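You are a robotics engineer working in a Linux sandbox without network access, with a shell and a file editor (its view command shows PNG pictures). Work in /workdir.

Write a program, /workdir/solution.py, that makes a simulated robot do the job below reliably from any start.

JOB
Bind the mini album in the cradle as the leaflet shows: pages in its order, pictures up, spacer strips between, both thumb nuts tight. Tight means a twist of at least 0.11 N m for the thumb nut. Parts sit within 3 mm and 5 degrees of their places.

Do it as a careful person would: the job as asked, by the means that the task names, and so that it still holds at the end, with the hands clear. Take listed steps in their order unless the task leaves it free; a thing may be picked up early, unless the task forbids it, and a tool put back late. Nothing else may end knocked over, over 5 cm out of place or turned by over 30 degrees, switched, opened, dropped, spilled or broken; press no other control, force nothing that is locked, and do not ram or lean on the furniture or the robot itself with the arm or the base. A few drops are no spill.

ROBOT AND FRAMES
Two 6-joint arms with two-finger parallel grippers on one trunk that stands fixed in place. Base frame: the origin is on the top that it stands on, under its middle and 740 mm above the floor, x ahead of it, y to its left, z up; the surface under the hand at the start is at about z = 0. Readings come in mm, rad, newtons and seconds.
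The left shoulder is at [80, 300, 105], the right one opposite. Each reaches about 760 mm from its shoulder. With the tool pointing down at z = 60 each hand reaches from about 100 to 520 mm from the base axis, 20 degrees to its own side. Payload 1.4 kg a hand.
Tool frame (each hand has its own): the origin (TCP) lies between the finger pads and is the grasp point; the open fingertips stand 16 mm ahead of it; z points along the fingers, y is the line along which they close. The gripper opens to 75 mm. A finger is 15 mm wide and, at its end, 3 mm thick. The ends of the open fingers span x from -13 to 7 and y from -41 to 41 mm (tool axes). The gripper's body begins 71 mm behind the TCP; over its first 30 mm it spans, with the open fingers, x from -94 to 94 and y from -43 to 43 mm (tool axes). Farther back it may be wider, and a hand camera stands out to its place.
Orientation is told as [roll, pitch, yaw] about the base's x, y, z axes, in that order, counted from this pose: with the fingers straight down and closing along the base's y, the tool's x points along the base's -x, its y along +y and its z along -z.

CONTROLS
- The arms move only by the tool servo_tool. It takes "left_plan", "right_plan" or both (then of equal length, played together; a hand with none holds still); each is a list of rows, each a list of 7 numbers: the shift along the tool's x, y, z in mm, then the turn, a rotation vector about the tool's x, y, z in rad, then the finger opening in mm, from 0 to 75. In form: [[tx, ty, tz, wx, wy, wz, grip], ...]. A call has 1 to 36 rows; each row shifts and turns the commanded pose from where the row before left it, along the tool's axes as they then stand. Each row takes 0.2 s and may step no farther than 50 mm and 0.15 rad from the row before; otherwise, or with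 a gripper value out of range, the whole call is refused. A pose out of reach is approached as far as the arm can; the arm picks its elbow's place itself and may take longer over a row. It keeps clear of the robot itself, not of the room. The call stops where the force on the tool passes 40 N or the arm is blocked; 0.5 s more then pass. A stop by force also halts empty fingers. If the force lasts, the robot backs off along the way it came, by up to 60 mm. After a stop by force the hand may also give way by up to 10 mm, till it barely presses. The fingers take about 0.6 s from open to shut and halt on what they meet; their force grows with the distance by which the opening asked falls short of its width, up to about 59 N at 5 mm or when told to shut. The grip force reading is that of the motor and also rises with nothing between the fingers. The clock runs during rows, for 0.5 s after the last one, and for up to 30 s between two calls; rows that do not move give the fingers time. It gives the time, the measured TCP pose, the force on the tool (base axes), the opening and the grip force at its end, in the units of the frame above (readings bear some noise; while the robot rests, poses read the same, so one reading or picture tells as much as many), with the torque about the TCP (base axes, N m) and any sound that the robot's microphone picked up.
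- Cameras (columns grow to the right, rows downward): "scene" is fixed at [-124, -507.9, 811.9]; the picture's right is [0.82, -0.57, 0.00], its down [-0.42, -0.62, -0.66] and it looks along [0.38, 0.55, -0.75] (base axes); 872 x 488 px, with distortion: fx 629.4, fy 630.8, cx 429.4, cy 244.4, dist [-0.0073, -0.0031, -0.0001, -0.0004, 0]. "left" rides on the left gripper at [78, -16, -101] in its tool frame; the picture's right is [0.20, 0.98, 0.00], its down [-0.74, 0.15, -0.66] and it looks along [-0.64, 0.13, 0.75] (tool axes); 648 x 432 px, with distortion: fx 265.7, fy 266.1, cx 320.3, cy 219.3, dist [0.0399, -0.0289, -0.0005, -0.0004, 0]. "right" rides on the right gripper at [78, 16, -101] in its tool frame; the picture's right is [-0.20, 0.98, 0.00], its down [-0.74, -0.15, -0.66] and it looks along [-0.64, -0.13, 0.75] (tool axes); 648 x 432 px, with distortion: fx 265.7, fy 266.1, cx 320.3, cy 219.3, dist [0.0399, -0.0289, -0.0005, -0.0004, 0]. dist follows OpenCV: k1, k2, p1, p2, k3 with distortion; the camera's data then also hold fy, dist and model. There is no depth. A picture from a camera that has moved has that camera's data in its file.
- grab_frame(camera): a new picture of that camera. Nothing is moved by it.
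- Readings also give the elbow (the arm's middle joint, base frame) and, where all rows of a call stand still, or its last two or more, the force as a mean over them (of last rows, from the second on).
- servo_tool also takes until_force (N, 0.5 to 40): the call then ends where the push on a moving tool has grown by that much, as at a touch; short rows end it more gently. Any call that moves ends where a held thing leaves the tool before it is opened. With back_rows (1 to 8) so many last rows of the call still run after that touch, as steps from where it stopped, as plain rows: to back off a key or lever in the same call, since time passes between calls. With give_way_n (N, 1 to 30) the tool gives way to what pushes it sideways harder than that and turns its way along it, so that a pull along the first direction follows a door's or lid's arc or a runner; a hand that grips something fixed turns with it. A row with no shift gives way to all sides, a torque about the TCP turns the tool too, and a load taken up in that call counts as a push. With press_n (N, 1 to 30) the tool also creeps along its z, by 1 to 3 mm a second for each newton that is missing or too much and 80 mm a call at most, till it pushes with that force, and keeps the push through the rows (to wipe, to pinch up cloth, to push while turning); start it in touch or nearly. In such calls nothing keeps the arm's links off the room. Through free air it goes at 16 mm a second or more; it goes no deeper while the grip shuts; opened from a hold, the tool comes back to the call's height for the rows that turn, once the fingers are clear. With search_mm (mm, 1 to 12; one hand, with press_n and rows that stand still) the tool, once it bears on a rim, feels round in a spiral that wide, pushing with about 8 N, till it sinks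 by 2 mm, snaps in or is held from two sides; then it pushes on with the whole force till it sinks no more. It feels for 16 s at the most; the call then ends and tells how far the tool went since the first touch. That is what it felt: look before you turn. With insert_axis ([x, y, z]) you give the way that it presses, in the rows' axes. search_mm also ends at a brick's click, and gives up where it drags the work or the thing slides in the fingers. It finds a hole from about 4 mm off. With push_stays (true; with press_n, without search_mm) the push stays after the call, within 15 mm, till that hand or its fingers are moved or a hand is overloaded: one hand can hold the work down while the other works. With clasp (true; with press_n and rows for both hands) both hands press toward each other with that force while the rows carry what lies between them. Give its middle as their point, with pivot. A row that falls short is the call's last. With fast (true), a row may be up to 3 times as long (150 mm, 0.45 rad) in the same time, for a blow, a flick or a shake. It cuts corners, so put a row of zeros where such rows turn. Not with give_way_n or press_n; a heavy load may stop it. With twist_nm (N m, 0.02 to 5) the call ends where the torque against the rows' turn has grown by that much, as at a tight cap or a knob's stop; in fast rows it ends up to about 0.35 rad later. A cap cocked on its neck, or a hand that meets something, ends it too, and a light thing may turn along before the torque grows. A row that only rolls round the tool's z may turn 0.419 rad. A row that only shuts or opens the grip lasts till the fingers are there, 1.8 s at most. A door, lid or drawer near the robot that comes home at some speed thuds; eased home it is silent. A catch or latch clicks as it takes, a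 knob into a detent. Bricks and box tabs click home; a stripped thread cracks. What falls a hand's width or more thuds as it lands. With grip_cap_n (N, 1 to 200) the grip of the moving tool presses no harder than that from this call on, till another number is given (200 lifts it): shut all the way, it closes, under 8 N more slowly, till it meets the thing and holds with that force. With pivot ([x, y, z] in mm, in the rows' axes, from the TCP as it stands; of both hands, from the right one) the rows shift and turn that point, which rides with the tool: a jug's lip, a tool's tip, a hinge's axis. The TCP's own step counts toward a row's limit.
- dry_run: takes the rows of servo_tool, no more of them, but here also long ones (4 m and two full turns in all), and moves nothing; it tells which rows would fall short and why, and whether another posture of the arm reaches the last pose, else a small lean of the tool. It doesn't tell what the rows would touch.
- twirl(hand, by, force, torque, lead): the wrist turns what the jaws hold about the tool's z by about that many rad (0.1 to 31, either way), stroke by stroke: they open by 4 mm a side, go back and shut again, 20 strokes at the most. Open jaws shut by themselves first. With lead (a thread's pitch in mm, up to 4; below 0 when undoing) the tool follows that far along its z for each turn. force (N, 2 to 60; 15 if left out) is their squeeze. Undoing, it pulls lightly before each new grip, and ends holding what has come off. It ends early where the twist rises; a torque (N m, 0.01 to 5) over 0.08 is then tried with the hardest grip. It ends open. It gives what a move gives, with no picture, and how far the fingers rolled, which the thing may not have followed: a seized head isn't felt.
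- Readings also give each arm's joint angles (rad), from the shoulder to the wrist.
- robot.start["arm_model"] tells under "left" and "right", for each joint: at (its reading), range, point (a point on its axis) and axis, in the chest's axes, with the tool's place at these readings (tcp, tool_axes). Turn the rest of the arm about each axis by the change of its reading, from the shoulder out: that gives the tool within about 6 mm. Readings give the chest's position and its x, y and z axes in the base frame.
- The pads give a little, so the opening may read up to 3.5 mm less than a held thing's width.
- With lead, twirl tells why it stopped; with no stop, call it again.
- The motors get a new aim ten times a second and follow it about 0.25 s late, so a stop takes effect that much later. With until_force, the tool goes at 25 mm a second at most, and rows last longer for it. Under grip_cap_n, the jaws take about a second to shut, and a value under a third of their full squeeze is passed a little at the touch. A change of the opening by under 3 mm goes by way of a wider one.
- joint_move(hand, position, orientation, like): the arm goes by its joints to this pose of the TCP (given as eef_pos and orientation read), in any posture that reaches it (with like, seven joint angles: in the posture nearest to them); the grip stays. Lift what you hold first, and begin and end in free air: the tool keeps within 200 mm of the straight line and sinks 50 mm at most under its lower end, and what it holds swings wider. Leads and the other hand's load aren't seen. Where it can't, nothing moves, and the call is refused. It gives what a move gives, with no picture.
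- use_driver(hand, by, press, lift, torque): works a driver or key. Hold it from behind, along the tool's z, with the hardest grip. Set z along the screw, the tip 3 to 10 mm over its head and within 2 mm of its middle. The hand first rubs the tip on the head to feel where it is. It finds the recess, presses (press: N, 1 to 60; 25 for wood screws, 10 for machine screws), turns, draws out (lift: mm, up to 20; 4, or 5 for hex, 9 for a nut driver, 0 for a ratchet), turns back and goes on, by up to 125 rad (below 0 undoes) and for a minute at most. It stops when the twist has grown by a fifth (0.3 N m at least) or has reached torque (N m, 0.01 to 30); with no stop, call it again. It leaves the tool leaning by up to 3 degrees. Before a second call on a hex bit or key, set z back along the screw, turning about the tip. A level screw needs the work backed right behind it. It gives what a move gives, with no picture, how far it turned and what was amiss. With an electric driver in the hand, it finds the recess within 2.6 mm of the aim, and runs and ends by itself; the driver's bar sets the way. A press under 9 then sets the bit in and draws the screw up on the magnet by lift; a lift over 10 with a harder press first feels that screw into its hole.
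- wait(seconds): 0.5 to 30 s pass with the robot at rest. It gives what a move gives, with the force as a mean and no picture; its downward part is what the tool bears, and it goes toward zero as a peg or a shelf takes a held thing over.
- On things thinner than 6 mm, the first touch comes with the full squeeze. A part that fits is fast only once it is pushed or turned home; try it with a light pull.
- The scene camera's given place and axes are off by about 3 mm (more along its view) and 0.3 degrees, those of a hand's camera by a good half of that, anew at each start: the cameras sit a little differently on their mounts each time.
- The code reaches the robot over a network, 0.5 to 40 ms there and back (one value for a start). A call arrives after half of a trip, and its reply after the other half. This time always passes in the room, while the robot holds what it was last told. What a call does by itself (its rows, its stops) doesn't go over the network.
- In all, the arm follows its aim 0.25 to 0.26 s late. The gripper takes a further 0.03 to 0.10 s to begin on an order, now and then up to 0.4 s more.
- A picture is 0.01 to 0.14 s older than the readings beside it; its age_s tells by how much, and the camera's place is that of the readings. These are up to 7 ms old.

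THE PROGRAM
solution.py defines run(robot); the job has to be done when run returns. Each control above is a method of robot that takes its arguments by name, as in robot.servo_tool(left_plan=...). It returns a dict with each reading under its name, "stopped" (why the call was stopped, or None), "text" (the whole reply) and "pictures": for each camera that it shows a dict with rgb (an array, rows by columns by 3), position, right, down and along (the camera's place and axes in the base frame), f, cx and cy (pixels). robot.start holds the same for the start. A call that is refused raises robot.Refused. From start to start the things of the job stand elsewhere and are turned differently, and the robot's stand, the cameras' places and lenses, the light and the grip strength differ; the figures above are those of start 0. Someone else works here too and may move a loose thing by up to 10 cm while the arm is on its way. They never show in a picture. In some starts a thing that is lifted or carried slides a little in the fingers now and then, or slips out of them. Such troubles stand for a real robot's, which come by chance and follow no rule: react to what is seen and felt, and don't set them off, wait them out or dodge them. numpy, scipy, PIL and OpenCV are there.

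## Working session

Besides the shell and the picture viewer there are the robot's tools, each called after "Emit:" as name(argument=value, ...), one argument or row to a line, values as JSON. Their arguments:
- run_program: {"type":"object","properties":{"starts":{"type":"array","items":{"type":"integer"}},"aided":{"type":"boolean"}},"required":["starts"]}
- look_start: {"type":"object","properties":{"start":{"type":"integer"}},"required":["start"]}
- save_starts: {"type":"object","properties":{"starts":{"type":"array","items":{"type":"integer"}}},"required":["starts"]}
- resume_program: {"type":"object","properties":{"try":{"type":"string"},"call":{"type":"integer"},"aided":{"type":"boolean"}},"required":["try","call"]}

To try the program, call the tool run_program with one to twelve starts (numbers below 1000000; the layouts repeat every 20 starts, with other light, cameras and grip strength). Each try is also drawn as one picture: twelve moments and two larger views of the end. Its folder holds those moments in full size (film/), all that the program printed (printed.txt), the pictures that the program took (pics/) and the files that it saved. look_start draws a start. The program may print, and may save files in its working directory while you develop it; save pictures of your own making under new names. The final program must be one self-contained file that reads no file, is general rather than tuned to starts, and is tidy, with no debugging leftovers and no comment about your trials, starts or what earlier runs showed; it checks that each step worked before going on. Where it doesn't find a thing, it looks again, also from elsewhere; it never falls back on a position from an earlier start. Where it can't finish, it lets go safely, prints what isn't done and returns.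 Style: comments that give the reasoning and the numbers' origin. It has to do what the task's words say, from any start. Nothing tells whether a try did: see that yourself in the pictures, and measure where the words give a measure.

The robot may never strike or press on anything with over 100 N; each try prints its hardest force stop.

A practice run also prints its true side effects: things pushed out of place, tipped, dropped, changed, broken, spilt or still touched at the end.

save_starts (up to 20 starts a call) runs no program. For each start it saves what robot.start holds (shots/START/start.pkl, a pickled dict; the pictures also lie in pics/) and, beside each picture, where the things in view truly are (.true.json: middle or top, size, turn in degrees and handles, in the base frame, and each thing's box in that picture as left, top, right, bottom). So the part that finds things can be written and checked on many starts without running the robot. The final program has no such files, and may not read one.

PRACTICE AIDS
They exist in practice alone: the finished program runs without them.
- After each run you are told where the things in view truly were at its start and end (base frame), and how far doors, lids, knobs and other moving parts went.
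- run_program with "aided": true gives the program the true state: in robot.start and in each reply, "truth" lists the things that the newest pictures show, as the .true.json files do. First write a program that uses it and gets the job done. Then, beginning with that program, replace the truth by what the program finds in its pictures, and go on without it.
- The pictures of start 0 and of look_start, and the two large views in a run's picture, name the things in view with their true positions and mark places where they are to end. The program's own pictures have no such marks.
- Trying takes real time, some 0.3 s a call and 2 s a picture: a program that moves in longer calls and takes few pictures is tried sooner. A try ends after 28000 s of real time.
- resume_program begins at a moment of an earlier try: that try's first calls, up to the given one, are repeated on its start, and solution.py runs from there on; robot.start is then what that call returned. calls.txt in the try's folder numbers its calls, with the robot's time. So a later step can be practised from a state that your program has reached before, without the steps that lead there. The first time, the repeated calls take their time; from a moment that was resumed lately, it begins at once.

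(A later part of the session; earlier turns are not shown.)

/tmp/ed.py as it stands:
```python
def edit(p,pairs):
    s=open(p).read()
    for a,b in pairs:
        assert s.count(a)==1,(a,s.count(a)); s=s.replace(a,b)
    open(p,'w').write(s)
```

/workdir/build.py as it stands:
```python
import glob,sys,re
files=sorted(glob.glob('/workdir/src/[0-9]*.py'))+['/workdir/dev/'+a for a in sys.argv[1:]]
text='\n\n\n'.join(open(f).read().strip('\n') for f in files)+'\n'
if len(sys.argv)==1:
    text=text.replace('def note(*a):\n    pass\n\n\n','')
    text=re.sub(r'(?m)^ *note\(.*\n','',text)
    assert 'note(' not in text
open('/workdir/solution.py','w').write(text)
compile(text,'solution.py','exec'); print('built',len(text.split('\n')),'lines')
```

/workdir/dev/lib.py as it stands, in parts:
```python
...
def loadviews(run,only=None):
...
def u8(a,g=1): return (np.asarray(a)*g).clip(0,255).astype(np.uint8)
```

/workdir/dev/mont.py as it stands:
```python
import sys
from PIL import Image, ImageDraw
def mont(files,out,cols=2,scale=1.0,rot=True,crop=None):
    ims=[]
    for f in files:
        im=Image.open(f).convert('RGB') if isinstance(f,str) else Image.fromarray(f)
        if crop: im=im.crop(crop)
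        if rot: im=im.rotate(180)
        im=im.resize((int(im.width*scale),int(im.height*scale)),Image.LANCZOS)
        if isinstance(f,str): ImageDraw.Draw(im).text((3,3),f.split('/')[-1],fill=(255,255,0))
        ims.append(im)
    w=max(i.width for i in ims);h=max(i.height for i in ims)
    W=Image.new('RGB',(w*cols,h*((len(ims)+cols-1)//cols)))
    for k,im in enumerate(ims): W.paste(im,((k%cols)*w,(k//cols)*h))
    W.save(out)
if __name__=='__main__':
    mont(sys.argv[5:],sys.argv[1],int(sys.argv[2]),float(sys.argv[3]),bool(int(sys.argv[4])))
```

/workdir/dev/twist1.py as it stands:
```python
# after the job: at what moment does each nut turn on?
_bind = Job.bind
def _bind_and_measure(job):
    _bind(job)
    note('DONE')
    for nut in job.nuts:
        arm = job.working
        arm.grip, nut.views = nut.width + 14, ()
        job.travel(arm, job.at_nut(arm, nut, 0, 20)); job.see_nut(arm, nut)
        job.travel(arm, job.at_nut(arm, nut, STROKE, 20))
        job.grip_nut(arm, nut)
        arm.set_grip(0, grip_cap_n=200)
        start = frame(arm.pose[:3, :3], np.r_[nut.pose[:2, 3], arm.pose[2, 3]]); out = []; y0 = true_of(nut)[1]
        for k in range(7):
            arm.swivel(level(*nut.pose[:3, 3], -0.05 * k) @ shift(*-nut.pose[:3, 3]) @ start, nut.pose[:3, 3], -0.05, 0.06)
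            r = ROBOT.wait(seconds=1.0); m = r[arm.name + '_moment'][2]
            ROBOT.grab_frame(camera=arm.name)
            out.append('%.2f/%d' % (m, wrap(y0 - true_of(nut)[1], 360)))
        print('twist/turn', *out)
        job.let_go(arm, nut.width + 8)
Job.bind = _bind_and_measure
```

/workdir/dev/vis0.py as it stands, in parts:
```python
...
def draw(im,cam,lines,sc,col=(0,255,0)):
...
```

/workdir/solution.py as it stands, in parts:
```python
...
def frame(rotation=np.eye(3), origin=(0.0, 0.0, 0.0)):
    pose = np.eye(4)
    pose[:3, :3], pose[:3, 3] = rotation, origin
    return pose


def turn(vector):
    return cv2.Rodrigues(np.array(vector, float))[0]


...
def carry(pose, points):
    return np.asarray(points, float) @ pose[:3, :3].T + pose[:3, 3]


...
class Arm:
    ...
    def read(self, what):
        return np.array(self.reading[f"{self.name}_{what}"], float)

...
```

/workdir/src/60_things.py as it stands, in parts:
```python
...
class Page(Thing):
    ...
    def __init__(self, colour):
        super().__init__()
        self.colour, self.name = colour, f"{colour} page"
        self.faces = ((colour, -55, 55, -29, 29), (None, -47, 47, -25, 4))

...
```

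View /workdir/runs/052_start172/film.png

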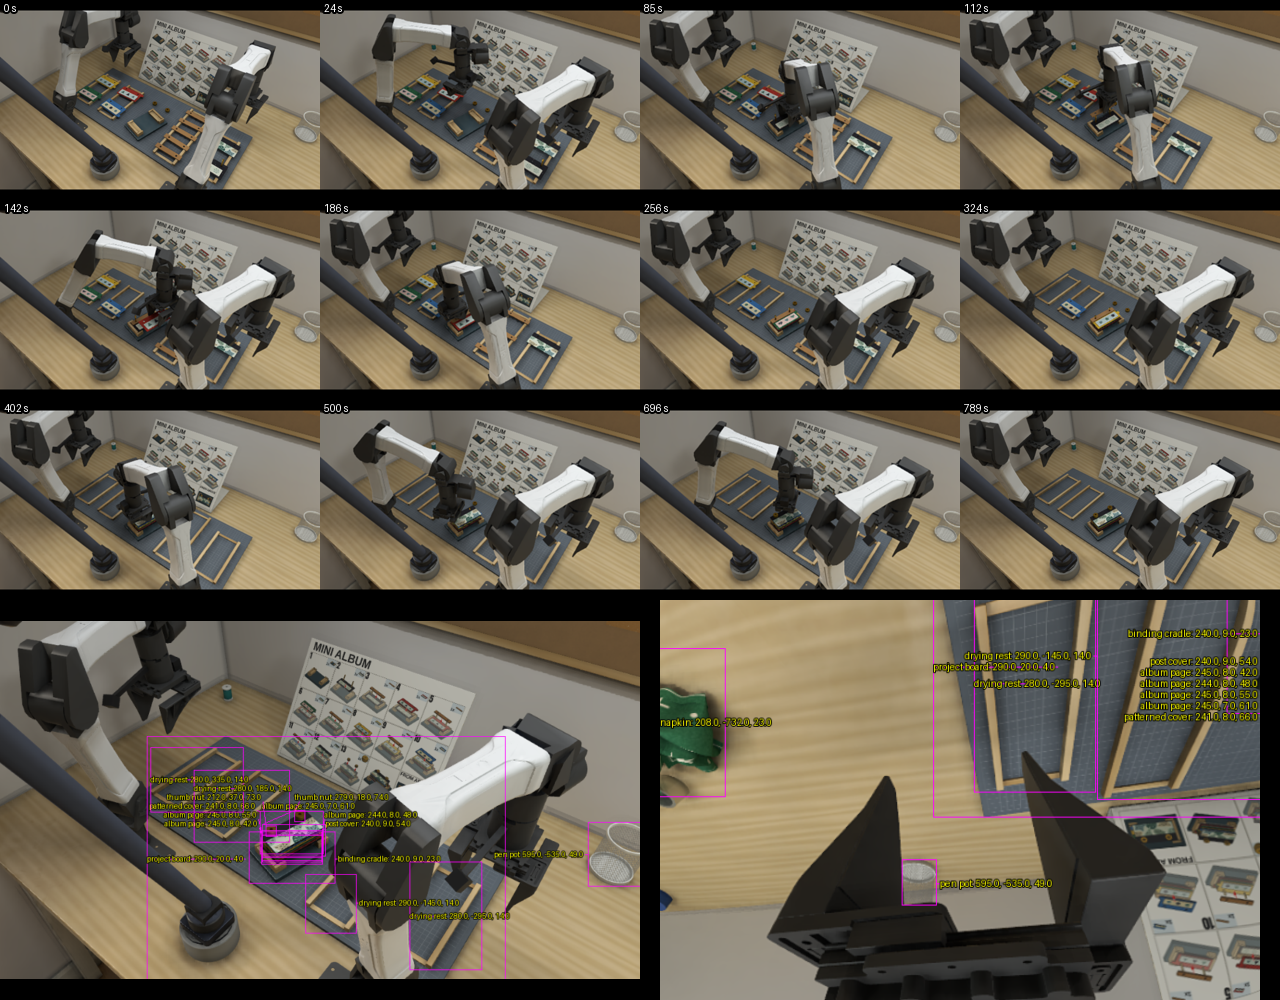

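```bash
cd /workdir; export PYTHONPATH=$PYTHONPATH:/workdir/dev; grep -n -B8 -A8 TROUBLE runs/052_start188/notes.txt | cut -c1-330; cat dev/lib.py | head -60
```

```text
295-#145 c339 377s guide 0.48 [37.61 38.16] False
296-#145 c339 377s lower 0.48 [37.61 38.16] False
297-#146 c343 381s seated 0.88 206 [-0.34 0.27 -0.62 -0.03 -2.02 0.11] 0.52 [0.03 0.06]
298-#146 c343 381s TRUE ([281.0, 70.0, 65.0], -90.0, 2, [63.0, 68.0]) [279.47 70.91 63.58]
299-#146 c343 381s STATE 343 thumb nut
300-#146 c345 385s PLAN thumb nut left 0.03 [-1. 0. 0.]
301-#147 c347 389s lying thumb nut True 0.92 66 [-1.49 2.94 -0.01 -0. 0. -0. ]
302-#148 c349 391s lying thumb nut True 0.36 59 [-2.69 -4.51 0. 0. 0. -0. ]
303:#148 c349 391s TROUBLE the thumb nut is no longer where it was
304-#154 c366 415s cradle 0.75 323 [-0.58 0.38 -0.13 -0.05 -0.02 0.04]
305-#154 c366 415s search thumb nut 0.96 0.96 [ 0.09 -0.08 -0.3 -0. 0. -0. ]
306-#154 c366 415s search thumb nut 0.91 0.92 [ 0.08 -0.07 -0.31 -0. 0. -0. ]
307-#154 c366 415s found [('thumb nut', [409.0, 105.0, 8.0]), ('thumb nut', [366.0, 119.0, 8.0])]
308-#154 c367 415s PLAN thumb nut left 0.01 [-1. 0. 0.]
309-#155 c369 421s lying thumb nut True 0.89 66 [-0.11 0.16 0.01 -0. 0. 0. ]
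310-#156 c371 423s lying thumb nut True 0.89 66 [ 0.05 -0.22 0.01 -0. -0. -0. ]
311-#156 c371 423s grasp error [-0.06 -0.34 -4.01] [-1.5 0.3 1.8]
import glob,pickle,sys
for _f in sorted(glob.glob('/workdir/src/[0-9]*.py')): exec(compile(open(_f).read(),_f,'exec'))
from mont import mont
np.set_printoptions(precision=2,suppress=True,linewidth=200)
def calviews(s):
    am,log=pickle.load(open(f'/workdir/runs/004_start{s}/log.pkl','rb')); _,loc=pickle.load(open(f'/workdir/dev/loc{s}.pkl','rb'))
    out={}
    for k,h,tag,r,p0,R0,p,R,i in loc:
        if tag in('small','rot'): continue
        c=View(log[k][2]['pictures'][h]); c.pose=frame(R,p); c.r=r; c.h=h; c.tag=tag; out[k]=c
    return out
def overlay(view,items,sc=4,pad=12,gain=1.3,rot=True,box=None):
    """items: (rows,pose)"""
    uvs=[view.pixels(carry(T,r[:,:3])) for r,T in items]
    a=np.vstack(uvs); a=a[np.all((a>0)&(a<view.size),1)]
    lo=np.maximum(a.min(0)-pad,0).astype(int); hi=np.minimum(a.max(0)+pad,view.size).astype(int)
    if box: lo,hi=np.array(box[:2]),np.array(box[2:])
    im=cv2.resize(np.clip(view.rgb[lo[1]:hi[1],lo[0]:hi[0]]*gain,0,255).astype(np.uint8),None,fx=sc,fy=sc,interpolation=cv2.INTER_CUBIC)
    for k,uv in enumerate(uvs):
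        for p in uv[view.shows(uv)]: cv2.circle(im,tuple(np.round(((p-lo+.5)*sc-.5)*16).astype(int)),14,[(0,255,0),(255,0,255),(0,255,255)][k%3],-1,cv2.LINE_AA,4)
    return im[::-1,::-1].copy() if rot else im
def loadviews(run,only=None):
    import os
    L=sum((pickle.load(open(f,'rb')) for f in sorted(glob.glob(f'/workdir/runs/{run}/views*.pkl'))),[]); out=[]
    for k,d in enumerate(L):
        if only is not None and k not in only: out.append(None); continue
        v=View.__new__(View); v.rgb=cv2.imdecode(d['rgb'],1).astype(np.float32); v.soft=cv2.GaussianBlur(v.rgb,(0,0),.6); v.size=np.array(v.rgb.shape[1::-1])
        v.focal,v.centre,v.dist=d['lens']; v.free=np.unpackbits(d['free']).reshape(v.rgb.shape[:2]); v.index=k
        for a in d:
            if a not in('rgb','lens','free'): setattr(v,a,d[a])
        out.append(v)
    return out
def u8(a,g=1): return (np.asarray(a)*g).clip(0,255).astype(np.uint8)
```

```bash
cd /workdir; export PYTHONPATH=$PYTHONPATH:/workdir/dev; cat > /tmp/a1.py <<'E'
from lib import *
V=loadviews('052_start188',only=[146,147,148,154,8,9,10,11])
for k in (146,147,148,154):
    t=V[k].truth; t=t['things'] if isinstance(t,dict) else t
    print(k,V[k].where,V[k].clock,[(x['centre'],x['tilt']) for x in t if 'nut' in x['name']], V[k].tool[:3,3])
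a=np.hstack([u8(V[k].rgb,1.3)[::-1,::-1] for k in (147,148)])
for k in (8,9,10,11): print(k,V[k].where)
b=np.hstack([u8(V[k].rgb,1.2)[::-1,::-1] for k in (9,10)])
from PIL import Image
Image.fromarray(np.vstack([a,b])).save('/tmp/a1.png')
E
python /tmp/a1.py
```

```text
146 see_seated<stack 381.0 [([410.0, 105.0, 14.0], 0), ([410.0, 35.0, 14.0], 0)] [279.78  71.12 111.43]
147 see_lying<reach_for 388.9 [([410.0, 105.0, 14.0], 0), ([404.0, 46.0, 14.0], 1)] [409.7   35.8   68.32]
148 see_lying<reach_for 391.1 [([410.0, 105.0, 14.0], 0), ([367.0, 119.0, 14.0], 0)] [406.43  36.78  30.52]
154 survey<look_round 415.2 [([410.0, 105.0, 14.0], 0), ([367.0, 119.0, 14.0], 0)] [339.88 148.84 134.13]
8 survey<look_round
9 read_leaflet<bind
10 read_leaflet<bind
11 see_lying<reach_for
```

View /tmp/a1.png

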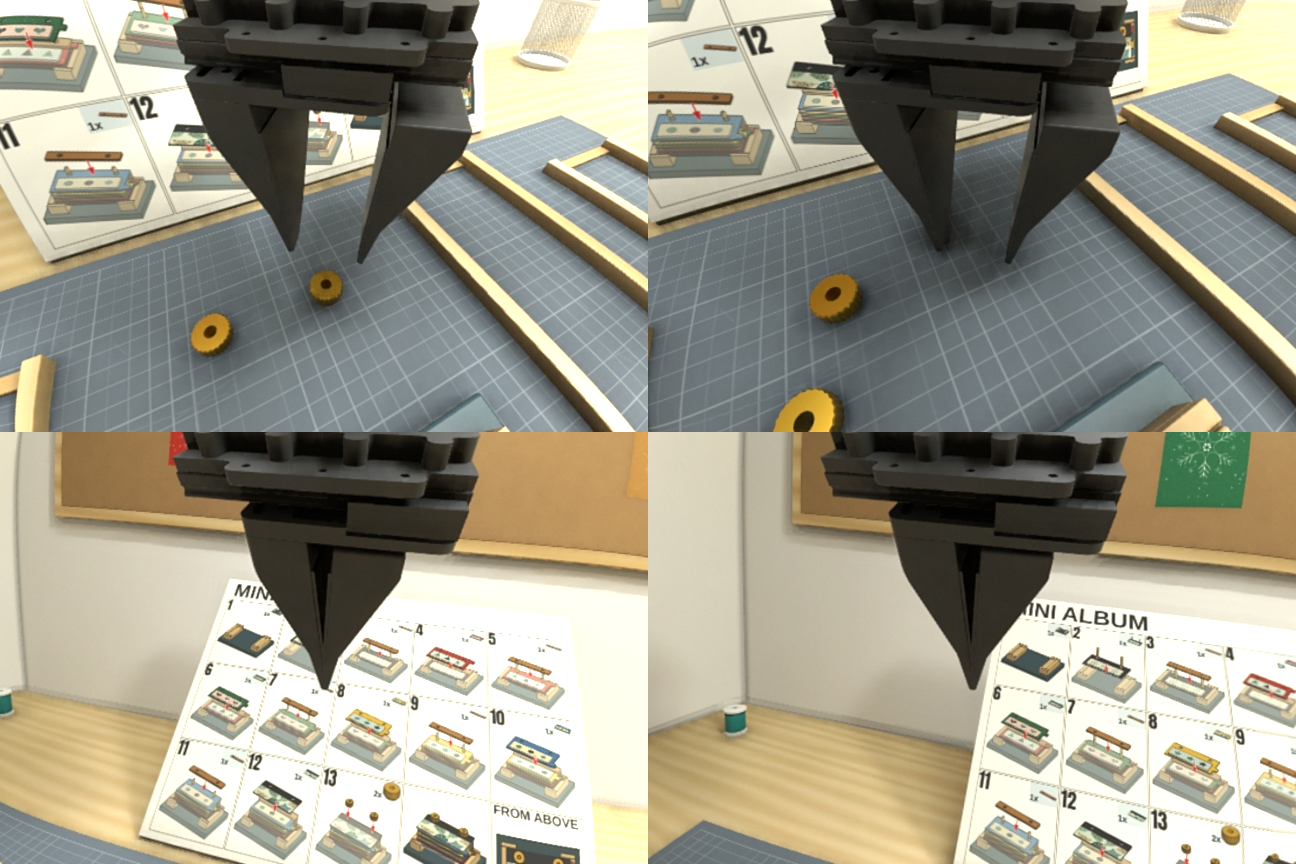

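```bash
cd /workdir; mkdir -p dev/keep/src_052; cp src/*.py dev/keep/src_052/; python build.py; awk 'length>120{print FILENAME": "FNR": "length}' solution.py; grep -n -i -E "note|truth|open\(|pickle|trial|start [0-9]|run [0-9]|debug|TODO|earlier" solution.py; grep -n "print" solution.py; python - <<'E'
import ast,builtins,re
src=open('/workdir/solution.py').read()
t=ast.parse(src)
# unused definitions
names=[n.name for n in ast.walk(t) if isinstance(n,(ast.FunctionDef,ast.ClassDef))]
for n in set(names):
    if len(re.findall(r'\b'+n+r'\b',src))<2: print('unused',n)
for n in t.body:
    if isinstance(n,ast.Assign):
        for x in ast.walk(n.targets[0]):
            if isinstance(x,ast.Name) and len(re.findall(r'\b'+x.id+r'\b',src))<2: print('unused const',x.id)
# unused locals
for f in ast.walk(t):
    if isinstance(f,ast.FunctionDef):
        st={x.id for x in ast.walk(f) if isinstance(x,ast.Name) and isinstance(x.ctx,ast.Store)}
        ld={x.id for x in ast.walk(f) if isinstance(x,ast.Name) and isinstance(x.ctx,ast.Load)}
        if st-ld-{'_'}: print(f.name,st-ld-{'_'})
        ar={a.arg for a in f.args.args}
        if ar-ld-{'self'}: print('args',f.name,ar-ld-{'self'})
attrs={x.attr for x in ast.walk(t) if isinstance(x,ast.Attribute) and isinstance(x.ctx,ast.Store)}
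ld={x.attr for x in ast.walk(t) if isinstance(x,ast.Attribute) and isinstance(x.ctx,ast.Load)}
print('attrs never read',attrs-ld)
E
```

```text
built 1871 lines
1130:        trials = mean + spread * random.standard_normal((160, 6))
1131:        points = np.array([carry(guess @ frame(turn(trial[3:]), trial[:3]), face) for trial in trials])
1134:        best = trials[np.argsort(-scores)[:16]]
1217:    A step draws its new part in full colour over the faded earlier ones: a page shows as a bar
167:# The cutting mat. Its printed grid tells where a hand's camera truly is.
1836:                print(f"Trouble: {trouble}.")
1866:            print(f"Stopped: {trouble}.")
1868:        print("Not done: " + ", ".join(part.name for part in job.missing) + ".")
1870:        print("The album is bound and both nuts are tight.")
args mat_edges {'eye'}
colour_matches {'score'}
args outline {'eye'}
args outline {'eye'}
args outline {'eye'}
attrs never read {'colour'}
```

```bash
cd /workdir; python - <<'E'
exec(open('/tmp/ed.py').read())
edit('src/60_things.py',[
('''        self.colour, self.name = colour, f"{colour} page"''','''        self.name = f"{colour} page"'''),
('''        trials = mean + spread * random.standard_normal((160, 6))
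        points = np.array([carry(guess @ frame(turn(trial[3:]), trial[:3]), face) for trial in trials])''',
'''        draws = mean + spread * random.standard_normal((160, 6))
        points = np.array([carry(guess @ frame(turn(draw[3:]), draw[:3]), face) for draw in draws])'''),
('''best = trials[np.argsort''','''best = draws[np.argsort'''),
])
E
grep -n "\.colour\b" src/*.py dev/hooks.py dev/twist1.py; python build.py; grep -c "" solution.py; md5sum solution.py; grep -n "#" solution.py | cut -c1-150 | sed -n 1,400p | grep -v -- "-----" | wc -l
```

```text
built 1871 lines
1870
1e059b9bc4e827d0e5ad24d7a73d5d02  solution.py
132
```

Emit:
run_program(
  starts=[200,201,202,203,204,205,206,207,208,209,210,211],
  aided=false,
)

```text
start 200: the program ran to its end; ended at 761 s after 615 calls; force stops 0; side effects: none; picture: runs/053_start200/film.png
truly, at the start (base frame, mm): binding cradle middle [230.0, 20.0, 23.0], turned -90.0 degrees; post cover middle [225.0, -295.0, 42.0], turned -90.0 degrees; spacer strip middle [182.0, -145.0, 22.0], turned -89.0 degrees; album page middle [335.0, 181.0, 23.0], turned -87.0 degrees; spacer strip middle [236.0, -145.0, 22.0], turned -92.0 degrees; album page middle [225.0, 331.0, 23.0], turned -89.0 degrees; spacer strip middle [290.0, -145.0, 22.0], turned -90.0 degrees; album page middle [335.0, 331.0, 23.0], turned -91.0 degrees; spacer strip middle [344.0, -145.0, 22.0], turned -88.0 degrees; album page middle [225.0, 181.0, 23.0], turned -93.0 degrees; spacer strip middle [398.0, -145.0, 22.0], turned -91.0 degrees; patterned cover middle [335.0, -295.0, 22.0], turned -92.0 degrees; thumb nut middle [360.0, 55.0, 14.0], turned 90.0 degrees; thumb nut middle [351.0, -30.0, 14.0], turned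 -4.0 degrees; drying rest middle [280.0, 335.0, 14.0], turned -90.0 degrees; drying rest middle [280.0, -295.0, 14.0], turned -90.0 degrees
truly, at the end (base frame, mm): binding cradle middle [230.0, 20.0, 23.0], turned -90.0 degrees; post cover middle [230.0, 20.0, 54.0], turned -90.0 degrees; album page middle [230.0, 15.0, 42.0], turned -90.0 degrees; album page middle [230.0, 15.0, 48.0], turned -90.0 degrees; album page middle [230.0, 15.0, 55.0], turned -90.0 degrees; album page middle [230.0, 15.0, 61.0], turned -91.0 degrees; patterned cover middle [230.0, 19.0, 66.0], turned -91.0 degrees; thumb nut middle [249.0, 55.0, 74.0], turned 73.0 degrees; thumb nut middle [249.0, -15.0, 74.0], turned 23.0 degrees; drying rest middle [280.0, 335.0, 14.0], turned -90.0 degrees; drying rest middle [280.0, -295.0, 14.0], turned -90.0 degrees; drying rest middle [280.0, 185.0, 14.0], turned -90.0 degrees; drying rest middle [290.0, -145.0, 14.0], turned -90.0 degrees; napkin middle [208.0, -732.0, 23.0], its own corners [[228.0, -704.0, 2.0], [259.0, -773.0, 20.0], [283.0, -785.0, 47.0], [115.0, -799.0, 0.0]], 27% lying open; project board middle [290.0, 20.0, 4.0], turned -90.0 degrees; pen pot middle [595.0, -535.0, 49.0], turned 90.0 degrees
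The album is bound and both nuts are tight.

start 201: the program ran to its end; ended at 879 s after 704 calls; force stops 0; side effects: none; picture: runs/053_start201/film.png
truly, at the start (base frame, mm): binding cradle middle [248.0, 68.0, 23.0], turned 171.0 degrees; post cover middle [225.0, -245.0, 42.0], turned -90.0 degrees; spacer strip middle [182.0, -95.0, 22.0], turned -89.0 degrees; album page middle [335.0, 231.0, 23.0], turned -87.0 degrees; spacer strip middle [236.0, -95.0, 22.0], turned -92.0 degrees; album page middle [225.0, 381.0, 23.0], turned -89.0 degrees; spacer strip middle [290.0, -95.0, 22.0], turned -90.0 degrees; album page middle [335.0, 381.0, 23.0], turned -91.0 degrees; spacer strip middle [344.0, -95.0, 22.0], turned -88.0 degrees; album page middle [225.0, 231.0, 23.0], turned -93.0 degrees; spacer strip middle [398.0, -95.0, 22.0], turned -91.0 degrees; patterned cover middle [335.0, -245.0, 22.0], turned -92.0 degrees; thumb nut middle [360.0, 105.0, 14.0], turned 90.0 degrees; thumb nut middle [360.0, 35.0, 14.0], turned 90.0 degrees; drying rest middle [280.0, -245.0, 14.0], turned -90.0 degrees; drying rest middle [280.0, 235.0, 14.0], turned -90.0 degrees
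truly, at the end (base frame, mm): binding cradle middle [248.0, 68.0, 23.0], turned 171.0 degrees; post cover middle [248.0, 68.0, 54.0], turned -9.0 degrees; album page middle [253.0, 67.0, 42.0], turned -9.0 degrees; album page middle [253.0, 68.0, 48.0], turned -9.0 degrees; album page middle [253.0, 67.0, 55.0], turned -8.0 degrees; album page middle [253.0, 67.0, 61.0], turned -9.0 degrees; patterned cover middle [248.0, 67.0, 66.0], turned -9.0 degrees; thumb nut middle [286.0, 81.0, 74.0], turned 69.0 degrees; thumb nut middle [217.0, 92.0, 74.0], turned 78.0 degrees; drying rest middle [280.0, 385.0, 14.0], turned -90.0 degrees; drying rest middle [280.0, -245.0, 14.0], turned -90.0 degrees; drying rest middle [280.0, 235.0, 14.0], turned -90.0 degrees; drying rest middle [290.0, -95.0, 14.0], turned -90.0 degrees; napkin middle [208.0, -682.0, 23.0], its own corners [[228.0, -654.0, 2.0], [259.0, -723.0, 20.0], [283.0, -735.0, 47.0], [115.0, -749.0, 0.0]], 27% lying open; project board middle [290.0, 70.0, 4.0], turned -90.0 degrees; napkin middle [-7.0, -669.0, 21.0], its own corners [[3.0, -625.0, 0.0], [46.0, -715.0, 7.0], [-73.0, -782.0, 0.0], [-120.0, -616.0, 0.0]], 35% lying open
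Trouble: the post cover caught on its way down.
Trouble: the spacer strip is not in sight.
The album is bound and both nuts are tight.

start 202: the program ran to its end; ended at 718 s after 581 calls; force stops 0; side effects: none; picture: runs/053_start202/film.png
truly, at the start (base frame, mm): binding cradle middle [230.0, -80.0, 23.0], turned -90.0 degrees; post cover middle [225.0, -395.0, 42.0], turned -90.0 degrees; spacer strip middle [182.0, -245.0, 22.0], turned -89.0 degrees; album page middle [335.0, 81.0, 23.0], turned -87.0 degrees; spacer strip middle [236.0, -245.0, 22.0], turned -92.0 degrees; album page middle [225.0, 231.0, 23.0], turned -89.0 degrees; spacer strip middle [290.0, -245.0, 22.0], turned -90.0 degrees; album page middle [335.0, 231.0, 23.0], turned -91.0 degrees; spacer strip middle [344.0, -245.0, 22.0], turned -88.0 degrees; album page middle [225.0, 81.0, 23.0], turned -93.0 degrees; spacer strip middle [398.0, -245.0, 22.0], turned -91.0 degrees; patterned cover middle [335.0, -395.0, 22.0], turned -92.0 degrees; thumb nut middle [351.0, -28.0, 14.0], turned 14.0 degrees; thumb nut middle [367.0, -130.0, 14.0], turned -36.0 degrees; drying rest middle [290.0, -245.0, 14.0], turned -90.0 degrees; drying rest middle [280.0, 235.0, 14.0], turned -90.0 degrees
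truly, at the end (base frame, mm): binding cradle middle [230.0, -80.0, 23.0], turned -90.0 degrees; post cover middle [230.0, -79.0, 54.0], turned -90.0 degrees; spacer strip middle [249.0, -80.0, 43.0], turned -90.0 degrees; album page middle [230.0, -84.0, 42.0], turned -90.0 degrees; album page middle [230.0, -85.0, 48.0], turned -90.0 degrees; spacer strip middle [250.0, -80.0, 50.0], turned 90.0 degrees; album page middle [231.0, -84.0, 55.0], turned -90.0 degrees; spacer strip middle [249.0, -80.0, 56.0], turned -90.0 degrees; album page middle [230.0, -84.0, 61.0], turned -90.0 degrees; spacer strip middle [250.0, -79.0, 63.0], turned 90.0 degrees; patterned cover middle [230.0, -79.0, 66.0], turned -90.0 degrees; thumb nut middle [249.0, -44.0, 74.0], turned 32.0 degrees; thumb nut middle [249.0, -114.0, 74.0], turned -6.0 degrees; drying rest middle [280.0, -395.0, 14.0], turned -90.0 degrees; drying rest middle [290.0, -245.0, 14.0], turned -90.0 degrees; drying rest middle [280.0, 235.0, 14.0], turned -90.0 degrees
The album is bound and both nuts are tight.

start 203: the program ran to its end; ended at 790 s after 650 calls; force stops 0; side effects: none; picture: runs/053_start203/film.png
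truly, at the start (base frame, mm): binding cradle middle [280.0, 20.0, 23.0], turned -90.0 degrees; post cover middle [275.0, -295.0, 42.0], turned -90.0 degrees; spacer strip middle [232.0, -145.0, 22.0], turned -89.0 degrees; album page middle [385.0, 181.0, 23.0], turned -87.0 degrees; spacer strip middle [286.0, -145.0, 22.0], turned -92.0 degrees; album page middle [275.0, 331.0, 23.0], turned -89.0 degrees; spacer strip middle [340.0, -145.0, 22.0], turned -90.0 degrees; album page middle [385.0, 331.0, 23.0], turned -91.0 degrees; spacer strip middle [394.0, -145.0, 22.0], turned -88.0 degrees; album page middle [275.0, 181.0, 23.0], turned -93.0 degrees; spacer strip middle [448.0, -145.0, 22.0], turned -91.0 degrees; patterned cover middle [385.0, -295.0, 22.0], turned -92.0 degrees; thumb nut middle [410.0, 55.0, 14.0], turned 90.0 degrees; thumb nut middle [410.0, -15.0, 14.0], turned 90.0 degrees; drying rest middle [330.0, -295.0, 14.0], turned -90.0 degrees; drying rest middle [330.0, 335.0, 14.0], turned -90.0 degrees
truly, at the end (base frame, mm): binding cradle middle [280.0, 20.0, 23.0], turned -90.0 degrees; post cover middle [280.0, 21.0, 54.0], turned -90.0 degrees; spacer strip middle [299.0, 21.0, 56.0], turned -90.0 degrees; album page middle [280.0, 17.0, 42.0], turned -90.0 degrees; spacer strip middle [299.0, 21.0, 37.0], turned -90.0 degrees; album page middle [280.0, 17.0, 48.0], turned -90.0 degrees; spacer strip middle [299.0, 21.0, 43.0], turned -90.0 degrees; album page middle [280.0, 16.0, 55.0], turned -89.0 degrees; spacer strip middle [299.0, 21.0, 50.0], turned 91.0 degrees; album page middle [280.0, 17.0, 61.0], turned -90.0 degrees; spacer strip middle [299.0, 21.0, 63.0], turned 90.0 degrees; patterned cover middle [280.0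, 21.0, 66.0], turned -90.0 degrees; thumb nut middle [299.0, 56.0, 73.0], turned 68.0 degrees; thumb nut middle [299.0, -14.0, 73.0], turned 96.0 degrees; drying rest middle [330.0, 335.0, 14.0], turned -90.0 degrees; drying rest middle [330.0, -295.0, 14.0], turned -90.0 degrees
The album is bound and both nuts are tight.

start 204: the program ran to its end; ended at 744 s after 620 calls; force stops 0; side effects: none; picture: runs/053_start204/film.png
truly, at the start (base frame, mm): binding cradle middle [280.0, 70.0, 23.0], turned -90.0 degrees; post cover middle [275.0, -245.0, 42.0], turned -90.0 degrees; spacer strip middle [232.0, -95.0, 22.0], turned -89.0 degrees; album page middle [385.0, 231.0, 23.0], turned -87.0 degrees; spacer strip middle [286.0, -95.0, 22.0], turned -92.0 degrees; album page middle [275.0, 381.0, 23.0], turned -89.0 degrees; spacer strip middle [340.0, -95.0, 22.0], turned -90.0 degrees; album page middle [385.0, 381.0, 23.0], turned -91.0 degrees; spacer strip middle [394.0, -95.0, 22.0], turned -88.0 degrees; album page middle [275.0, 231.0, 23.0], turned -93.0 degrees; spacer strip middle [448.0, -95.0, 22.0], turned -91.0 degrees; patterned cover middle [385.0, -245.0, 22.0], turned -92.0 degrees; thumb nut middle [410.0, 105.0, 14.0], turned 90.0 degrees; thumb nut middle [391.0, 34.0, 14.0], turned -76.0 degrees; drying rest middle [330.0, -245.0, 14.0], turned -90.0 degrees; drying rest middle [330.0, 235.0, 14.0], turned -90.0 degrees
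truly, at the end (base frame, mm): binding cradle middle [280.0, 70.0, 23.0], turned -90.0 degrees; post cover middle [280.0, 70.0, 54.0], turned -90.0 degrees; album page middle [281.0, 65.0, 42.0], turned -91.0 degrees; album page middle [280.0, 65.0, 48.0], turned -91.0 degrees; album page middle [280.0, 65.0, 55.0], turned -91.0 degrees; album page middle [280.0, 66.0, 61.0], turned -91.0 degrees; patterned cover middle [280.0, 69.0, 66.0], turned -91.0 degrees; thumb nut middle [299.0, 105.0, 74.0], turned 80.0 degrees; thumb nut middle [299.0, 35.0, 74.0], turned -73.0 degrees; drying rest middle [330.0, 385.0, 14.0], turned -90.0 degrees; drying rest middle [330.0, -245.0, 14.0], turned -90.0 degrees; drying rest middle [330.0, 235.0, 14.0], turned -90.0 degrees; drying rest middle [340.0, -95.0, 14.0], turned -90.0 degrees; napkin middle [258.0, -682.0, 23.0], its own corners [[278.0, -654.0, 2.0], [309.0, -723.0, 20.0], [333.0, -735.0, 47.0], [165.0, -749.0, 0.0]], 27% lying open; project board middle [340.0, 70.0, 4.0], turned -90.0 degrees; napkin middle [43.0, -669.0, 21.0], its own corners [[53.0, -625.0, 0.0], [96.0, -715.0, 7.0], [-23.0, -782.0, 0.0], [-70.0, -616.0, 0.0]], 35% lying open
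The album is bound and both nuts are tight.

start 205: the program ran to its end; ended at 761 s after 655 calls; force stops 0; side effects: none; picture: runs/053_start205/film.png
truly, at the start (base frame, mm): binding cradle middle [280.0, 70.0, 23.0], turned -90.0 degrees; post cover middle [275.0, -245.0, 42.0], turned -90.0 degrees; spacer strip middle [232.0, -95.0, 22.0], turned -89.0 degrees; album page middle [385.0, 231.0, 23.0], turned -87.0 degrees; spacer strip middle [286.0, -95.0, 22.0], turned -92.0 degrees; album page middle [275.0, 381.0, 23.0], turned -89.0 degrees; spacer strip middle [340.0, -95.0, 22.0], turned -90.0 degrees; album page middle [385.0, 381.0, 23.0], turned -91.0 degrees; spacer strip middle [394.0, -95.0, 22.0], turned -88.0 degrees; album page middle [275.0, 231.0, 23.0], turned -93.0 degrees; spacer strip middle [448.0, -95.0, 22.0], turned -91.0 degrees; patterned cover middle [385.0, -245.0, 22.0], turned -92.0 degrees; thumb nut middle [410.0, 105.0, 14.0], turned 90.0 degrees; thumb nut middle [410.0, 35.0, 14.0], turned 90.0 degrees; drying rest middle [330.0, 235.0, 14.0], turned -90.0 degrees; drying rest middle [330.0, -245.0, 14.0], turned -90.0 degrees
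truly, at the end (base frame, mm): binding cradle middle [280.0, 70.0, 23.0], turned -90.0 degrees; post cover middle [280.0, 70.0, 54.0], turned -91.0 degrees; album page middle [281.0, 65.0, 42.0], turned -91.0 degrees; album page middle [281.0, 66.0, 48.0], turned -91.0 degrees; album page middle [280.0, 66.0, 55.0], turned -91.0 degrees; album page middle [280.0, 65.0, 61.0], turned -91.0 degrees; patterned cover middle [280.0, 70.0, 66.0], turned -91.0 degrees; thumb nut middle [299.0, 35.0, 74.0], turned 67.0 degrees; thumb nut middle [300.0, 105.0, 73.0], turned 72.0 degrees; drying rest middle [330.0, 385.0, 14.0], turned -90.0 degrees; drying rest middle [330.0, -245.0, 14.0], turned -90.0 degrees; drying rest middle [330.0, 235.0, 14.0], turned -90.0 degrees; drying rest middle [340.0, -95.0, 14.0], turned -90.0 degrees; napkin middle [258.0, -682.0, 23.0], its own corners [[278.0, -654.0, 2.0], [309.0, -723.0, 20.0], [333.0, -735.0, 47.0], [165.0, -749.0, 0.0]], 27% lying open; project board middle [340.0, 70.0, 4.0], turned -90.0 degrees; napkin middle [43.0, -669.0, 21.0], its own corners [[53.0, -625.0, 0.0], [96.0, -715.0, 7.0], [-23.0, -782.0, 0.0], [-70.0, -616.0, 0.0]], 35% lying open
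The album is bound and both nuts are tight.

start 206: the program ran to its end; ended at 741 s after 574 calls; force stops 0; side effects: none; picture: runs/053_start206/film.png
truly, at the start (base frame, mm): binding cradle middle [230.0, 20.0, 23.0], turned -90.0 degrees; post cover middle [225.0, -295.0, 42.0], turned -90.0 degrees; spacer strip middle [182.0, -145.0, 22.0], turned -89.0 degrees; album page middle [335.0, 181.0, 23.0], turned -87.0 degrees; spacer strip middle [236.0, -145.0, 22.0], turned -92.0 degrees; album page middle [225.0, 331.0, 23.0], turned -89.0 degrees; spacer strip middle [290.0, -145.0, 22.0], turned -90.0 degrees; album page middle [335.0, 331.0, 23.0], turned -91.0 degrees; spacer strip middle [344.0, -145.0, 22.0], turned -88.0 degrees; album page middle [225.0, 181.0, 23.0], turned -93.0 degrees; spacer strip middle [398.0, -145.0, 22.0], turned -91.0 degrees; patterned cover middle [335.0, -295.0, 22.0], turned -92.0 degrees; thumb nut middle [360.0, 55.0, 14.0], turned 90.0 degrees; thumb nut middle [365.0, 3.0, 14.0], turned -169.0 degrees; drying rest middle [280.0, -295.0, 14.0], turned -90.0 degrees; drying rest middle [280.0, 335.0, 14.0], turned -90.0 degrees
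truly, at the end (base frame, mm): binding cradle middle [230.0, 20.0, 23.0], turned -90.0 degrees; post cover middle [230.0, 20.0, 54.0], turned -90.0 degrees; album page middle [230.0, 15.0, 42.0], turned -90.0 degrees; album page middle [230.0, 15.0, 48.0], turned -91.0 degrees; album page middle [230.0, 15.0, 55.0], turned -91.0 degrees; album page middle [230.0, 15.0, 61.0], turned -91.0 degrees; patterned cover middle [230.0, 19.0, 66.0], turned -91.0 degrees; thumb nut middle [249.0, 55.0, 74.0], turned 81.0 degrees; thumb nut middle [248.0, -15.0, 74.0], turned -140.0 degrees; drying rest middle [280.0, 335.0, 14.0], turned -90.0 degrees; drying rest middle [280.0, -295.0, 14.0], turned -90.0 degrees; drying rest middle [280.0, 185.0, 14.0], turned -90.0 degrees; drying rest middle [290.0, -145.0, 14.0], turned -90.0 degrees; napkin middle [208.0, -732.0, 23.0], its own corners [[228.0, -704.0, 2.0], [259.0, -773.0, 20.0], [283.0, -785.0, 47.0], [115.0, -799.0, 0.0]], 27% lying open; project board middle [290.0, 20.0, 4.0], turned -90.0 degrees; pen pot middle [595.0, -535.0, 49.0], turned 90.0 degrees
The album is bound and both nuts are tight.

start 207: the program ran to its end; ended at 732 s after 574 calls; force stops 0; side effects: none; picture: runs/053_start207/film.png
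truly, at the start (base frame, mm): binding cradle middle [280.0, 20.0, 23.0], turned -90.0 degrees; post cover middle [275.0, -295.0, 42.0], turned -90.0 degrees; spacer strip middle [232.0, -145.0, 22.0], turned -89.0 degrees; album page middle [385.0, 181.0, 23.0], turned -87.0 degrees; spacer strip middle [286.0, -145.0, 22.0], turned -92.0 degrees; album page middle [275.0, 331.0, 23.0], turned -89.0 degrees; spacer strip middle [340.0, -145.0, 22.0], turned -90.0 degrees; album page middle [385.0, 331.0, 23.0], turned -91.0 degrees; spacer strip middle [394.0, -145.0, 22.0], turned -88.0 degrees; album page middle [275.0, 181.0, 23.0], turned -93.0 degrees; spacer strip middle [448.0, -145.0, 22.0], turned -91.0 degrees; patterned cover middle [385.0, -295.0, 22.0], turned -92.0 degrees; thumb nut middle [410.0, 55.0, 14.0], turned 90.0 degrees; thumb nut middle [423.0, -20.0, 14.0], turned 135.0 degrees; drying rest middle [330.0, -295.0, 14.0], turned -90.0 degrees; drying rest middle [330.0, 335.0, 14.0], turned -90.0 degrees
truly, at the end (base frame, mm): binding cradle middle [280.0, 20.0, 23.0], turned -90.0 degrees; post cover middle [280.0, 21.0, 54.0], turned -90.0 degrees; spacer strip middle [299.0, 21.0, 37.0], turned -90.0 degrees; album page middle [280.0, 17.0, 42.0], turned -90.0 degrees; spacer strip middle [299.0, 21.0, 50.0], turned -90.0 degrees; album page middle [280.0, 17.0, 48.0], turned -90.0 degrees; spacer strip middle [299.0, 21.0, 56.0], turned 90.0 degrees; album page middle [280.0, 17.0, 55.0], turned -90.0 degrees; spacer strip middle [299.0, 20.0, 43.0], turned -90.0 degrees; album page middle [280.0, 16.0, 61.0], turned -90.0 degrees; spacer strip middle [299.0, 21.0, 63.0], turned 90.0 degrees; patterned cover middle [280.0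, 21.0, 66.0], turned -90.0 degrees; thumb nut middle [299.0, 56.0, 74.0], turned 83.0 degrees; thumb nut middle [299.0, -14.0, 74.0], turned 159.0 degrees; drying rest middle [330.0, 335.0, 14.0], turned -90.0 degrees; drying rest middle [330.0, -295.0, 14.0], turned -90.0 degrees
The album is bound and both nuts are tight.

start 208: the program ran to its end; ended at 792 s after 685 calls; force stops 0; side effects: none; picture: runs/053_start208/film.png
truly, at the start (base frame, mm): binding cradle middle [280.0, 70.0, 23.0], turned -90.0 degrees; post cover middle [275.0, -245.0, 42.0], turned -90.0 degrees; spacer strip middle [232.0, -95.0, 22.0], turned -89.0 degrees; album page middle [385.0, 231.0, 23.0], turned -87.0 degrees; spacer strip middle [286.0, -95.0, 22.0], turned -92.0 degrees; album page middle [275.0, 381.0, 23.0], turned -89.0 degrees; spacer strip middle [340.0, -95.0, 22.0], turned -90.0 degrees; album page middle [385.0, 381.0, 23.0], turned -91.0 degrees; spacer strip middle [394.0, -95.0, 22.0], turned -88.0 degrees; album page middle [275.0, 231.0, 23.0], turned -93.0 degrees; spacer strip middle [448.0, -95.0, 22.0], turned -91.0 degrees; patterned cover middle [385.0, -245.0, 22.0], turned -92.0 degrees; thumb nut middle [410.0, 105.0, 14.0], turned 90.0 degrees; thumb nut middle [410.0, 35.0, 14.0], turned 90.0 degrees; drying rest middle [330.0, -245.0, 14.0], turned -90.0 degrees; drying rest middle [330.0, 235.0, 14.0], turned -90.0 degrees
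truly, at the end (base frame, mm): binding cradle middle [280.0, 70.0, 23.0], turned -90.0 degrees; post cover middle [280.0, 70.0, 54.0], turned -90.0 degrees; album page middle [280.0, 65.0, 42.0], turned -90.0 degrees; album page middle [280.0, 66.0, 48.0], turned -91.0 degrees; album page middle [280.0, 65.0, 55.0], turned -91.0 degrees; album page middle [280.0, 66.0, 61.0], turned -91.0 degrees; patterned cover middle [280.0, 70.0, 66.0], turned -91.0 degrees; thumb nut middle [299.0, 35.0, 74.0], turned 67.0 degrees; thumb nut middle [299.0, 105.0, 73.0], turned 73.0 degrees; drying rest middle [330.0, 385.0, 14.0], turned -90.0 degrees; drying rest middle [330.0, -245.0, 14.0], turned -90.0 degrees; drying rest middle [330.0, 235.0, 14.0], turned -90.0 degrees; drying rest middle [340.0, -95.0, 14.0], turned -90.0 degrees; napkin middle [258.0, -682.0, 23.0], its own corners [[278.0, -654.0, 2.0], [309.0, -723.0, 20.0], [333.0, -735.0, 47.0], [165.0, -749.0, 0.0]], 27% lying open; project board middle [340.0, 70.0, 4.0], turned -90.0 degrees; napkin middle [43.0, -669.0, 21.0], its own corners [[53.0, -625.0, 0.0], [96.0, -715.0, 7.0], [-23.0, -782.0, 0.0], [-70.0, -616.0, 0.0]], 35% lying open
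The album is bound and both nuts are tight.

start 209: the program ran to its end; ended at 745 s after 606 calls; force stops 0; side effects: none; picture: runs/053_start209/film.png
truly, at the start (base frame, mm): binding cradle middle [230.0, -30.0, 23.0], turned -90.0 degrees; post cover middle [225.0, -345.0, 42.0], turned -90.0 degrees; spacer strip middle [182.0, -195.0, 22.0], turned -89.0 degrees; album page middle [335.0, 131.0, 23.0], turned -87.0 degrees; spacer strip middle [236.0, -195.0, 22.0], turned -92.0 degrees; album page middle [225.0, 281.0, 23.0], turned -89.0 degrees; spacer strip middle [290.0, -195.0, 22.0], turned -90.0 degrees; album page middle [335.0, 281.0, 23.0], turned -91.0 degrees; spacer strip middle [344.0, -195.0, 22.0], turned -88.0 degrees; album page middle [225.0, 131.0, 23.0], turned -93.0 degrees; spacer strip middle [398.0, -195.0, 22.0], turned -91.0 degrees; patterned cover middle [335.0, -345.0, 22.0], turned -92.0 degrees; thumb nut middle [360.0, 5.0, 14.0], turned 90.0 degrees; thumb nut middle [360.0, -65.0, 14.0], turned 90.0 degrees; drying rest middle [280.0, 285.0, 14.0], turned -90.0 degrees; drying rest middle [280.0, -345.0, 14.0], turned -90.0 degrees
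truly, at the end (base frame, mm): binding cradle middle [230.0, -30.0, 23.0], turned -90.0 degrees; post cover middle [230.0, -30.0, 54.0], turned -90.0 degrees; album page middle [231.0, -34.0, 42.0], turned -90.0 degrees; spacer strip middle [250.0, -29.0, 43.0], turned -90.0 degrees; album page middle [231.0, -35.0, 48.0], turned -90.0 degrees; spacer strip middle [250.0, -29.0, 56.0], turned -90.0 degrees; album page middle [231.0, -34.0, 55.0], turned -90.0 degrees; spacer strip middle [250.0, -30.0, 50.0], turned -90.0 degrees; album page middle [230.0, -34.0, 61.0], turned -90.0 degrees; spacer strip middle [250.0, -29.0, 63.0], turned -90.0 degrees; patterned cover middle [231.0, -29.0, 66.0], turned -90.0 degrees; thumb nut middle [249.0, 5.0, 73.0], turned 65.0 degrees; thumb nut middle [249.0, -65.0, 73.0], turned 100.0 degrees; drying rest middle [280.0, -345.0, 14.0], turned -90.0 degrees; drying rest middle [280.0, 285.0, 14.0], turned -90.0 degrees; drying rest middle [290.0, -195.0, 14.0], turned -90.0 degrees
The album is bound and both nuts are tight.

start 210: the program ran to its end; ended at 738 s after 594 calls; force stops 0; side effects: none; picture: runs/053_start210/film.png
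truly, at the start (base frame, mm): binding cradle middle [230.0, 20.0, 23.0], turned -90.0 degrees; post cover middle [225.0, -295.0, 42.0], turned -90.0 degrees; spacer strip middle [182.0, -145.0, 22.0], turned -89.0 degrees; album page middle [335.0, 181.0, 23.0], turned -87.0 degrees; spacer strip middle [236.0, -145.0, 22.0], turned -92.0 degrees; album page middle [225.0, 331.0, 23.0], turned -89.0 degrees; spacer strip middle [290.0, -145.0, 22.0], turned -90.0 degrees; album page middle [335.0, 331.0, 23.0], turned -91.0 degrees; spacer strip middle [344.0, -145.0, 22.0], turned -88.0 degrees; album page middle [225.0, 181.0, 23.0], turned -93.0 degrees; spacer strip middle [398.0, -145.0, 22.0], turned -91.0 degrees; patterned cover middle [335.0, -295.0, 22.0], turned -92.0 degrees; thumb nut middle [360.0, 55.0, 14.0], turned 90.0 degrees; thumb nut middle [374.0, -17.0, 14.0], turned 154.0 degrees; drying rest middle [280.0, -295.0, 14.0], turned -90.0 degrees; drying rest middle [280.0, 335.0, 14.0], turned -90.0 degrees
truly, at the end (base frame, mm): binding cradle middle [230.0, 20.0, 23.0], turned -90.0 degrees; post cover middle [230.0, 20.0, 54.0], turned -90.0 degrees; spacer strip middle [249.0, 19.0, 43.0], turned -90.0 degrees; album page middle [230.0, 14.0, 42.0], turned -90.0 degrees; spacer strip middle [249.0, 19.0, 37.0], turned -90.0 degrees; album page middle [230.0, 15.0, 48.0], turned -90.0 degrees; album page middle [230.0, 14.0, 55.0], turned -91.0 degrees; spacer strip middle [249.0, 19.0, 50.0], turned 90.0 degrees; album page middle [229.0, 15.0, 61.0], turned -91.0 degrees; patterned cover middle [229.0, 19.0, 66.0], turned -91.0 degrees; thumb nut middle [249.0, 55.0, 73.0], turned 63.0 degrees; thumb nut middle [248.0, -15.0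, 73.0], turned 168.0 degrees; drying rest middle [280.0, 335.0, 14.0], turned -90.0 degrees; drying rest middle [280.0, -295.0, 14.0], turned -90.0 degrees; drying rest middle [280.0, 185.0, 14.0], turned -90.0 degrees; drying rest middle [290.0, -145.0, 14.0], turned -90.0 degrees
The album is bound and both nuts are tight.

start 211: the program ran to its end; ended at 853 s after 688 calls; force stops 0; side effects: none; picture: runs/053_start211/film.png
truly, at the start (base frame, mm): binding cradle middle [230.0, 20.0, 23.0], turned -90.0 degrees; post cover middle [225.0, -295.0, 42.0], turned -90.0 degrees; spacer strip middle [182.0, -145.0, 22.0], turned -89.0 degrees; album page middle [335.0, 181.0, 23.0], turned -87.0 degrees; spacer strip middle [236.0, -145.0, 22.0], turned -92.0 degrees; album page middle [225.0, 331.0, 23.0], turned -89.0 degrees; spacer strip middle [290.0, -145.0, 22.0], turned -90.0 degrees; album page middle [335.0, 331.0, 23.0], turned -91.0 degrees; spacer strip middle [344.0, -145.0, 22.0], turned -88.0 degrees; album page middle [225.0, 181.0, 23.0], turned -93.0 degrees; spacer strip middle [398.0, -145.0, 22.0], turned -91.0 degrees; patterned cover middle [335.0, -295.0, 22.0], turned -92.0 degrees; thumb nut middle [360.0, 55.0, 14.0], turned 90.0 degrees; thumb nut middle [360.0, -15.0, 14.0], turned 90.0 degrees; drying rest middle [280.0, 335.0, 14.0], turned -90.0 degrees; drying rest middle [280.0, -295.0, 14.0], turned -90.0 degrees
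truly, at the end (base frame, mm): binding cradle middle [230.0, 20.0, 23.0], turned -90.0 degrees; post cover middle [230.0, 20.0, 54.0], turned -90.0 degrees; album page middle [230.0, 14.0, 42.0], turned -89.0 degrees; album page middle [230.0, 15.0, 48.0], turned -90.0 degrees; spacer strip middle [249.0, 20.0, 43.0], turned -90.0 degrees; album page middle [230.0, 16.0, 55.0], turned -90.0 degrees; album page middle [230.0, 15.0, 61.0], turned -91.0 degrees; patterned cover middle [230.0, 19.0, 66.0], turned -91.0 degrees; thumb nut middle [249.0, 55.0, 74.0], turned 74.0 degrees; thumb nut middle [249.0, -15.0, 74.0], turned 113.0 degrees; drying rest middle [280.0, 335.0, 14.0], turned -90.0 degrees; drying rest middle [280.0, -295.0, 14.0], turned -90.0 degrees; drying rest middle [280.0, 185.0, 14.0], turned -90.0 degrees; drying rest middle [290.0, -145.0, 14.0], turned -90.0 degrees; napkin middle [208.0, -732.0, 23.0], its own corners [[228.0, -704.0, 2.0], [259.0, -773.0, 20.0], [283.0, -785.0, 47.0], [115.0, -799.0, 0.0]], 27% lying open; project board middle [290.0, 20.0, 4.0], turned -90.0 degrees
The album is bound and both nuts are tight.
```

```bash
cd /workdir; md5sum solution.py runs/053_start201/solution.py; ls runs | tail -13; ls runs/053_start201 runs/053_start201/film; ls runs/053_start201/pics | wc -l; ls runs/053_start201/pics | head -20; cat runs/053_start201/printed.txt; sed -n 1,12p runs/053_start201/calls.txt | cut -c1-200
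```

```text
1e059b9bc4e827d0e5ad24d7a73d5d02  solution.py
1e059b9bc4e827d0e5ad24d7a73d5d02  runs/053_start201/solution.py
052_start192
053_start200
053_start201
053_start202
053_start203
053_start204
053_start205
053_start206
053_start207
053_start208
053_start209
053_start210
053_start211
runs/053_start201:
calls.txt
film
film.png
pics
printed.txt
solution.py

runs/053_start201/film:
00_0s.png
01_44s.png
02_85s.png
03_111s.png
04_159s.png
05_202s.png
06_286s.png
07_358s.png
08_446s.png
09_555s.png
10_775s.png
11_879s.png
578
000_left.json
000_left.png
000_right.json
000_right.png
000_scene.json
000_scene.png
001_left.json
001_left.png
002_left.json
002_left.png
003_right.json
003_right.png
006_right.json
006_right.png
008_right.json
008_right.png
010_right.json
010_right.png
014_left.json
014_left.png
Trouble: the post cover caught on its way down.
Trouble: the spacer strip is not in sight.
The album is bound and both nuts are tight.
1 0.2 s grab_frame
2 0.8 s grab_frame
3 1.6 s grab_frame
4 5.5 s servo_tool
5 5.5 s grab_frame
6 7.6 s servo_tool
7 7.6 s grab_frame
8 10.2 s servo_tool
9 10.3 s grab_frame
10 14.9 s servo_tool
11 18.6 s servo_tool
12 18.6 s grab_frame
```

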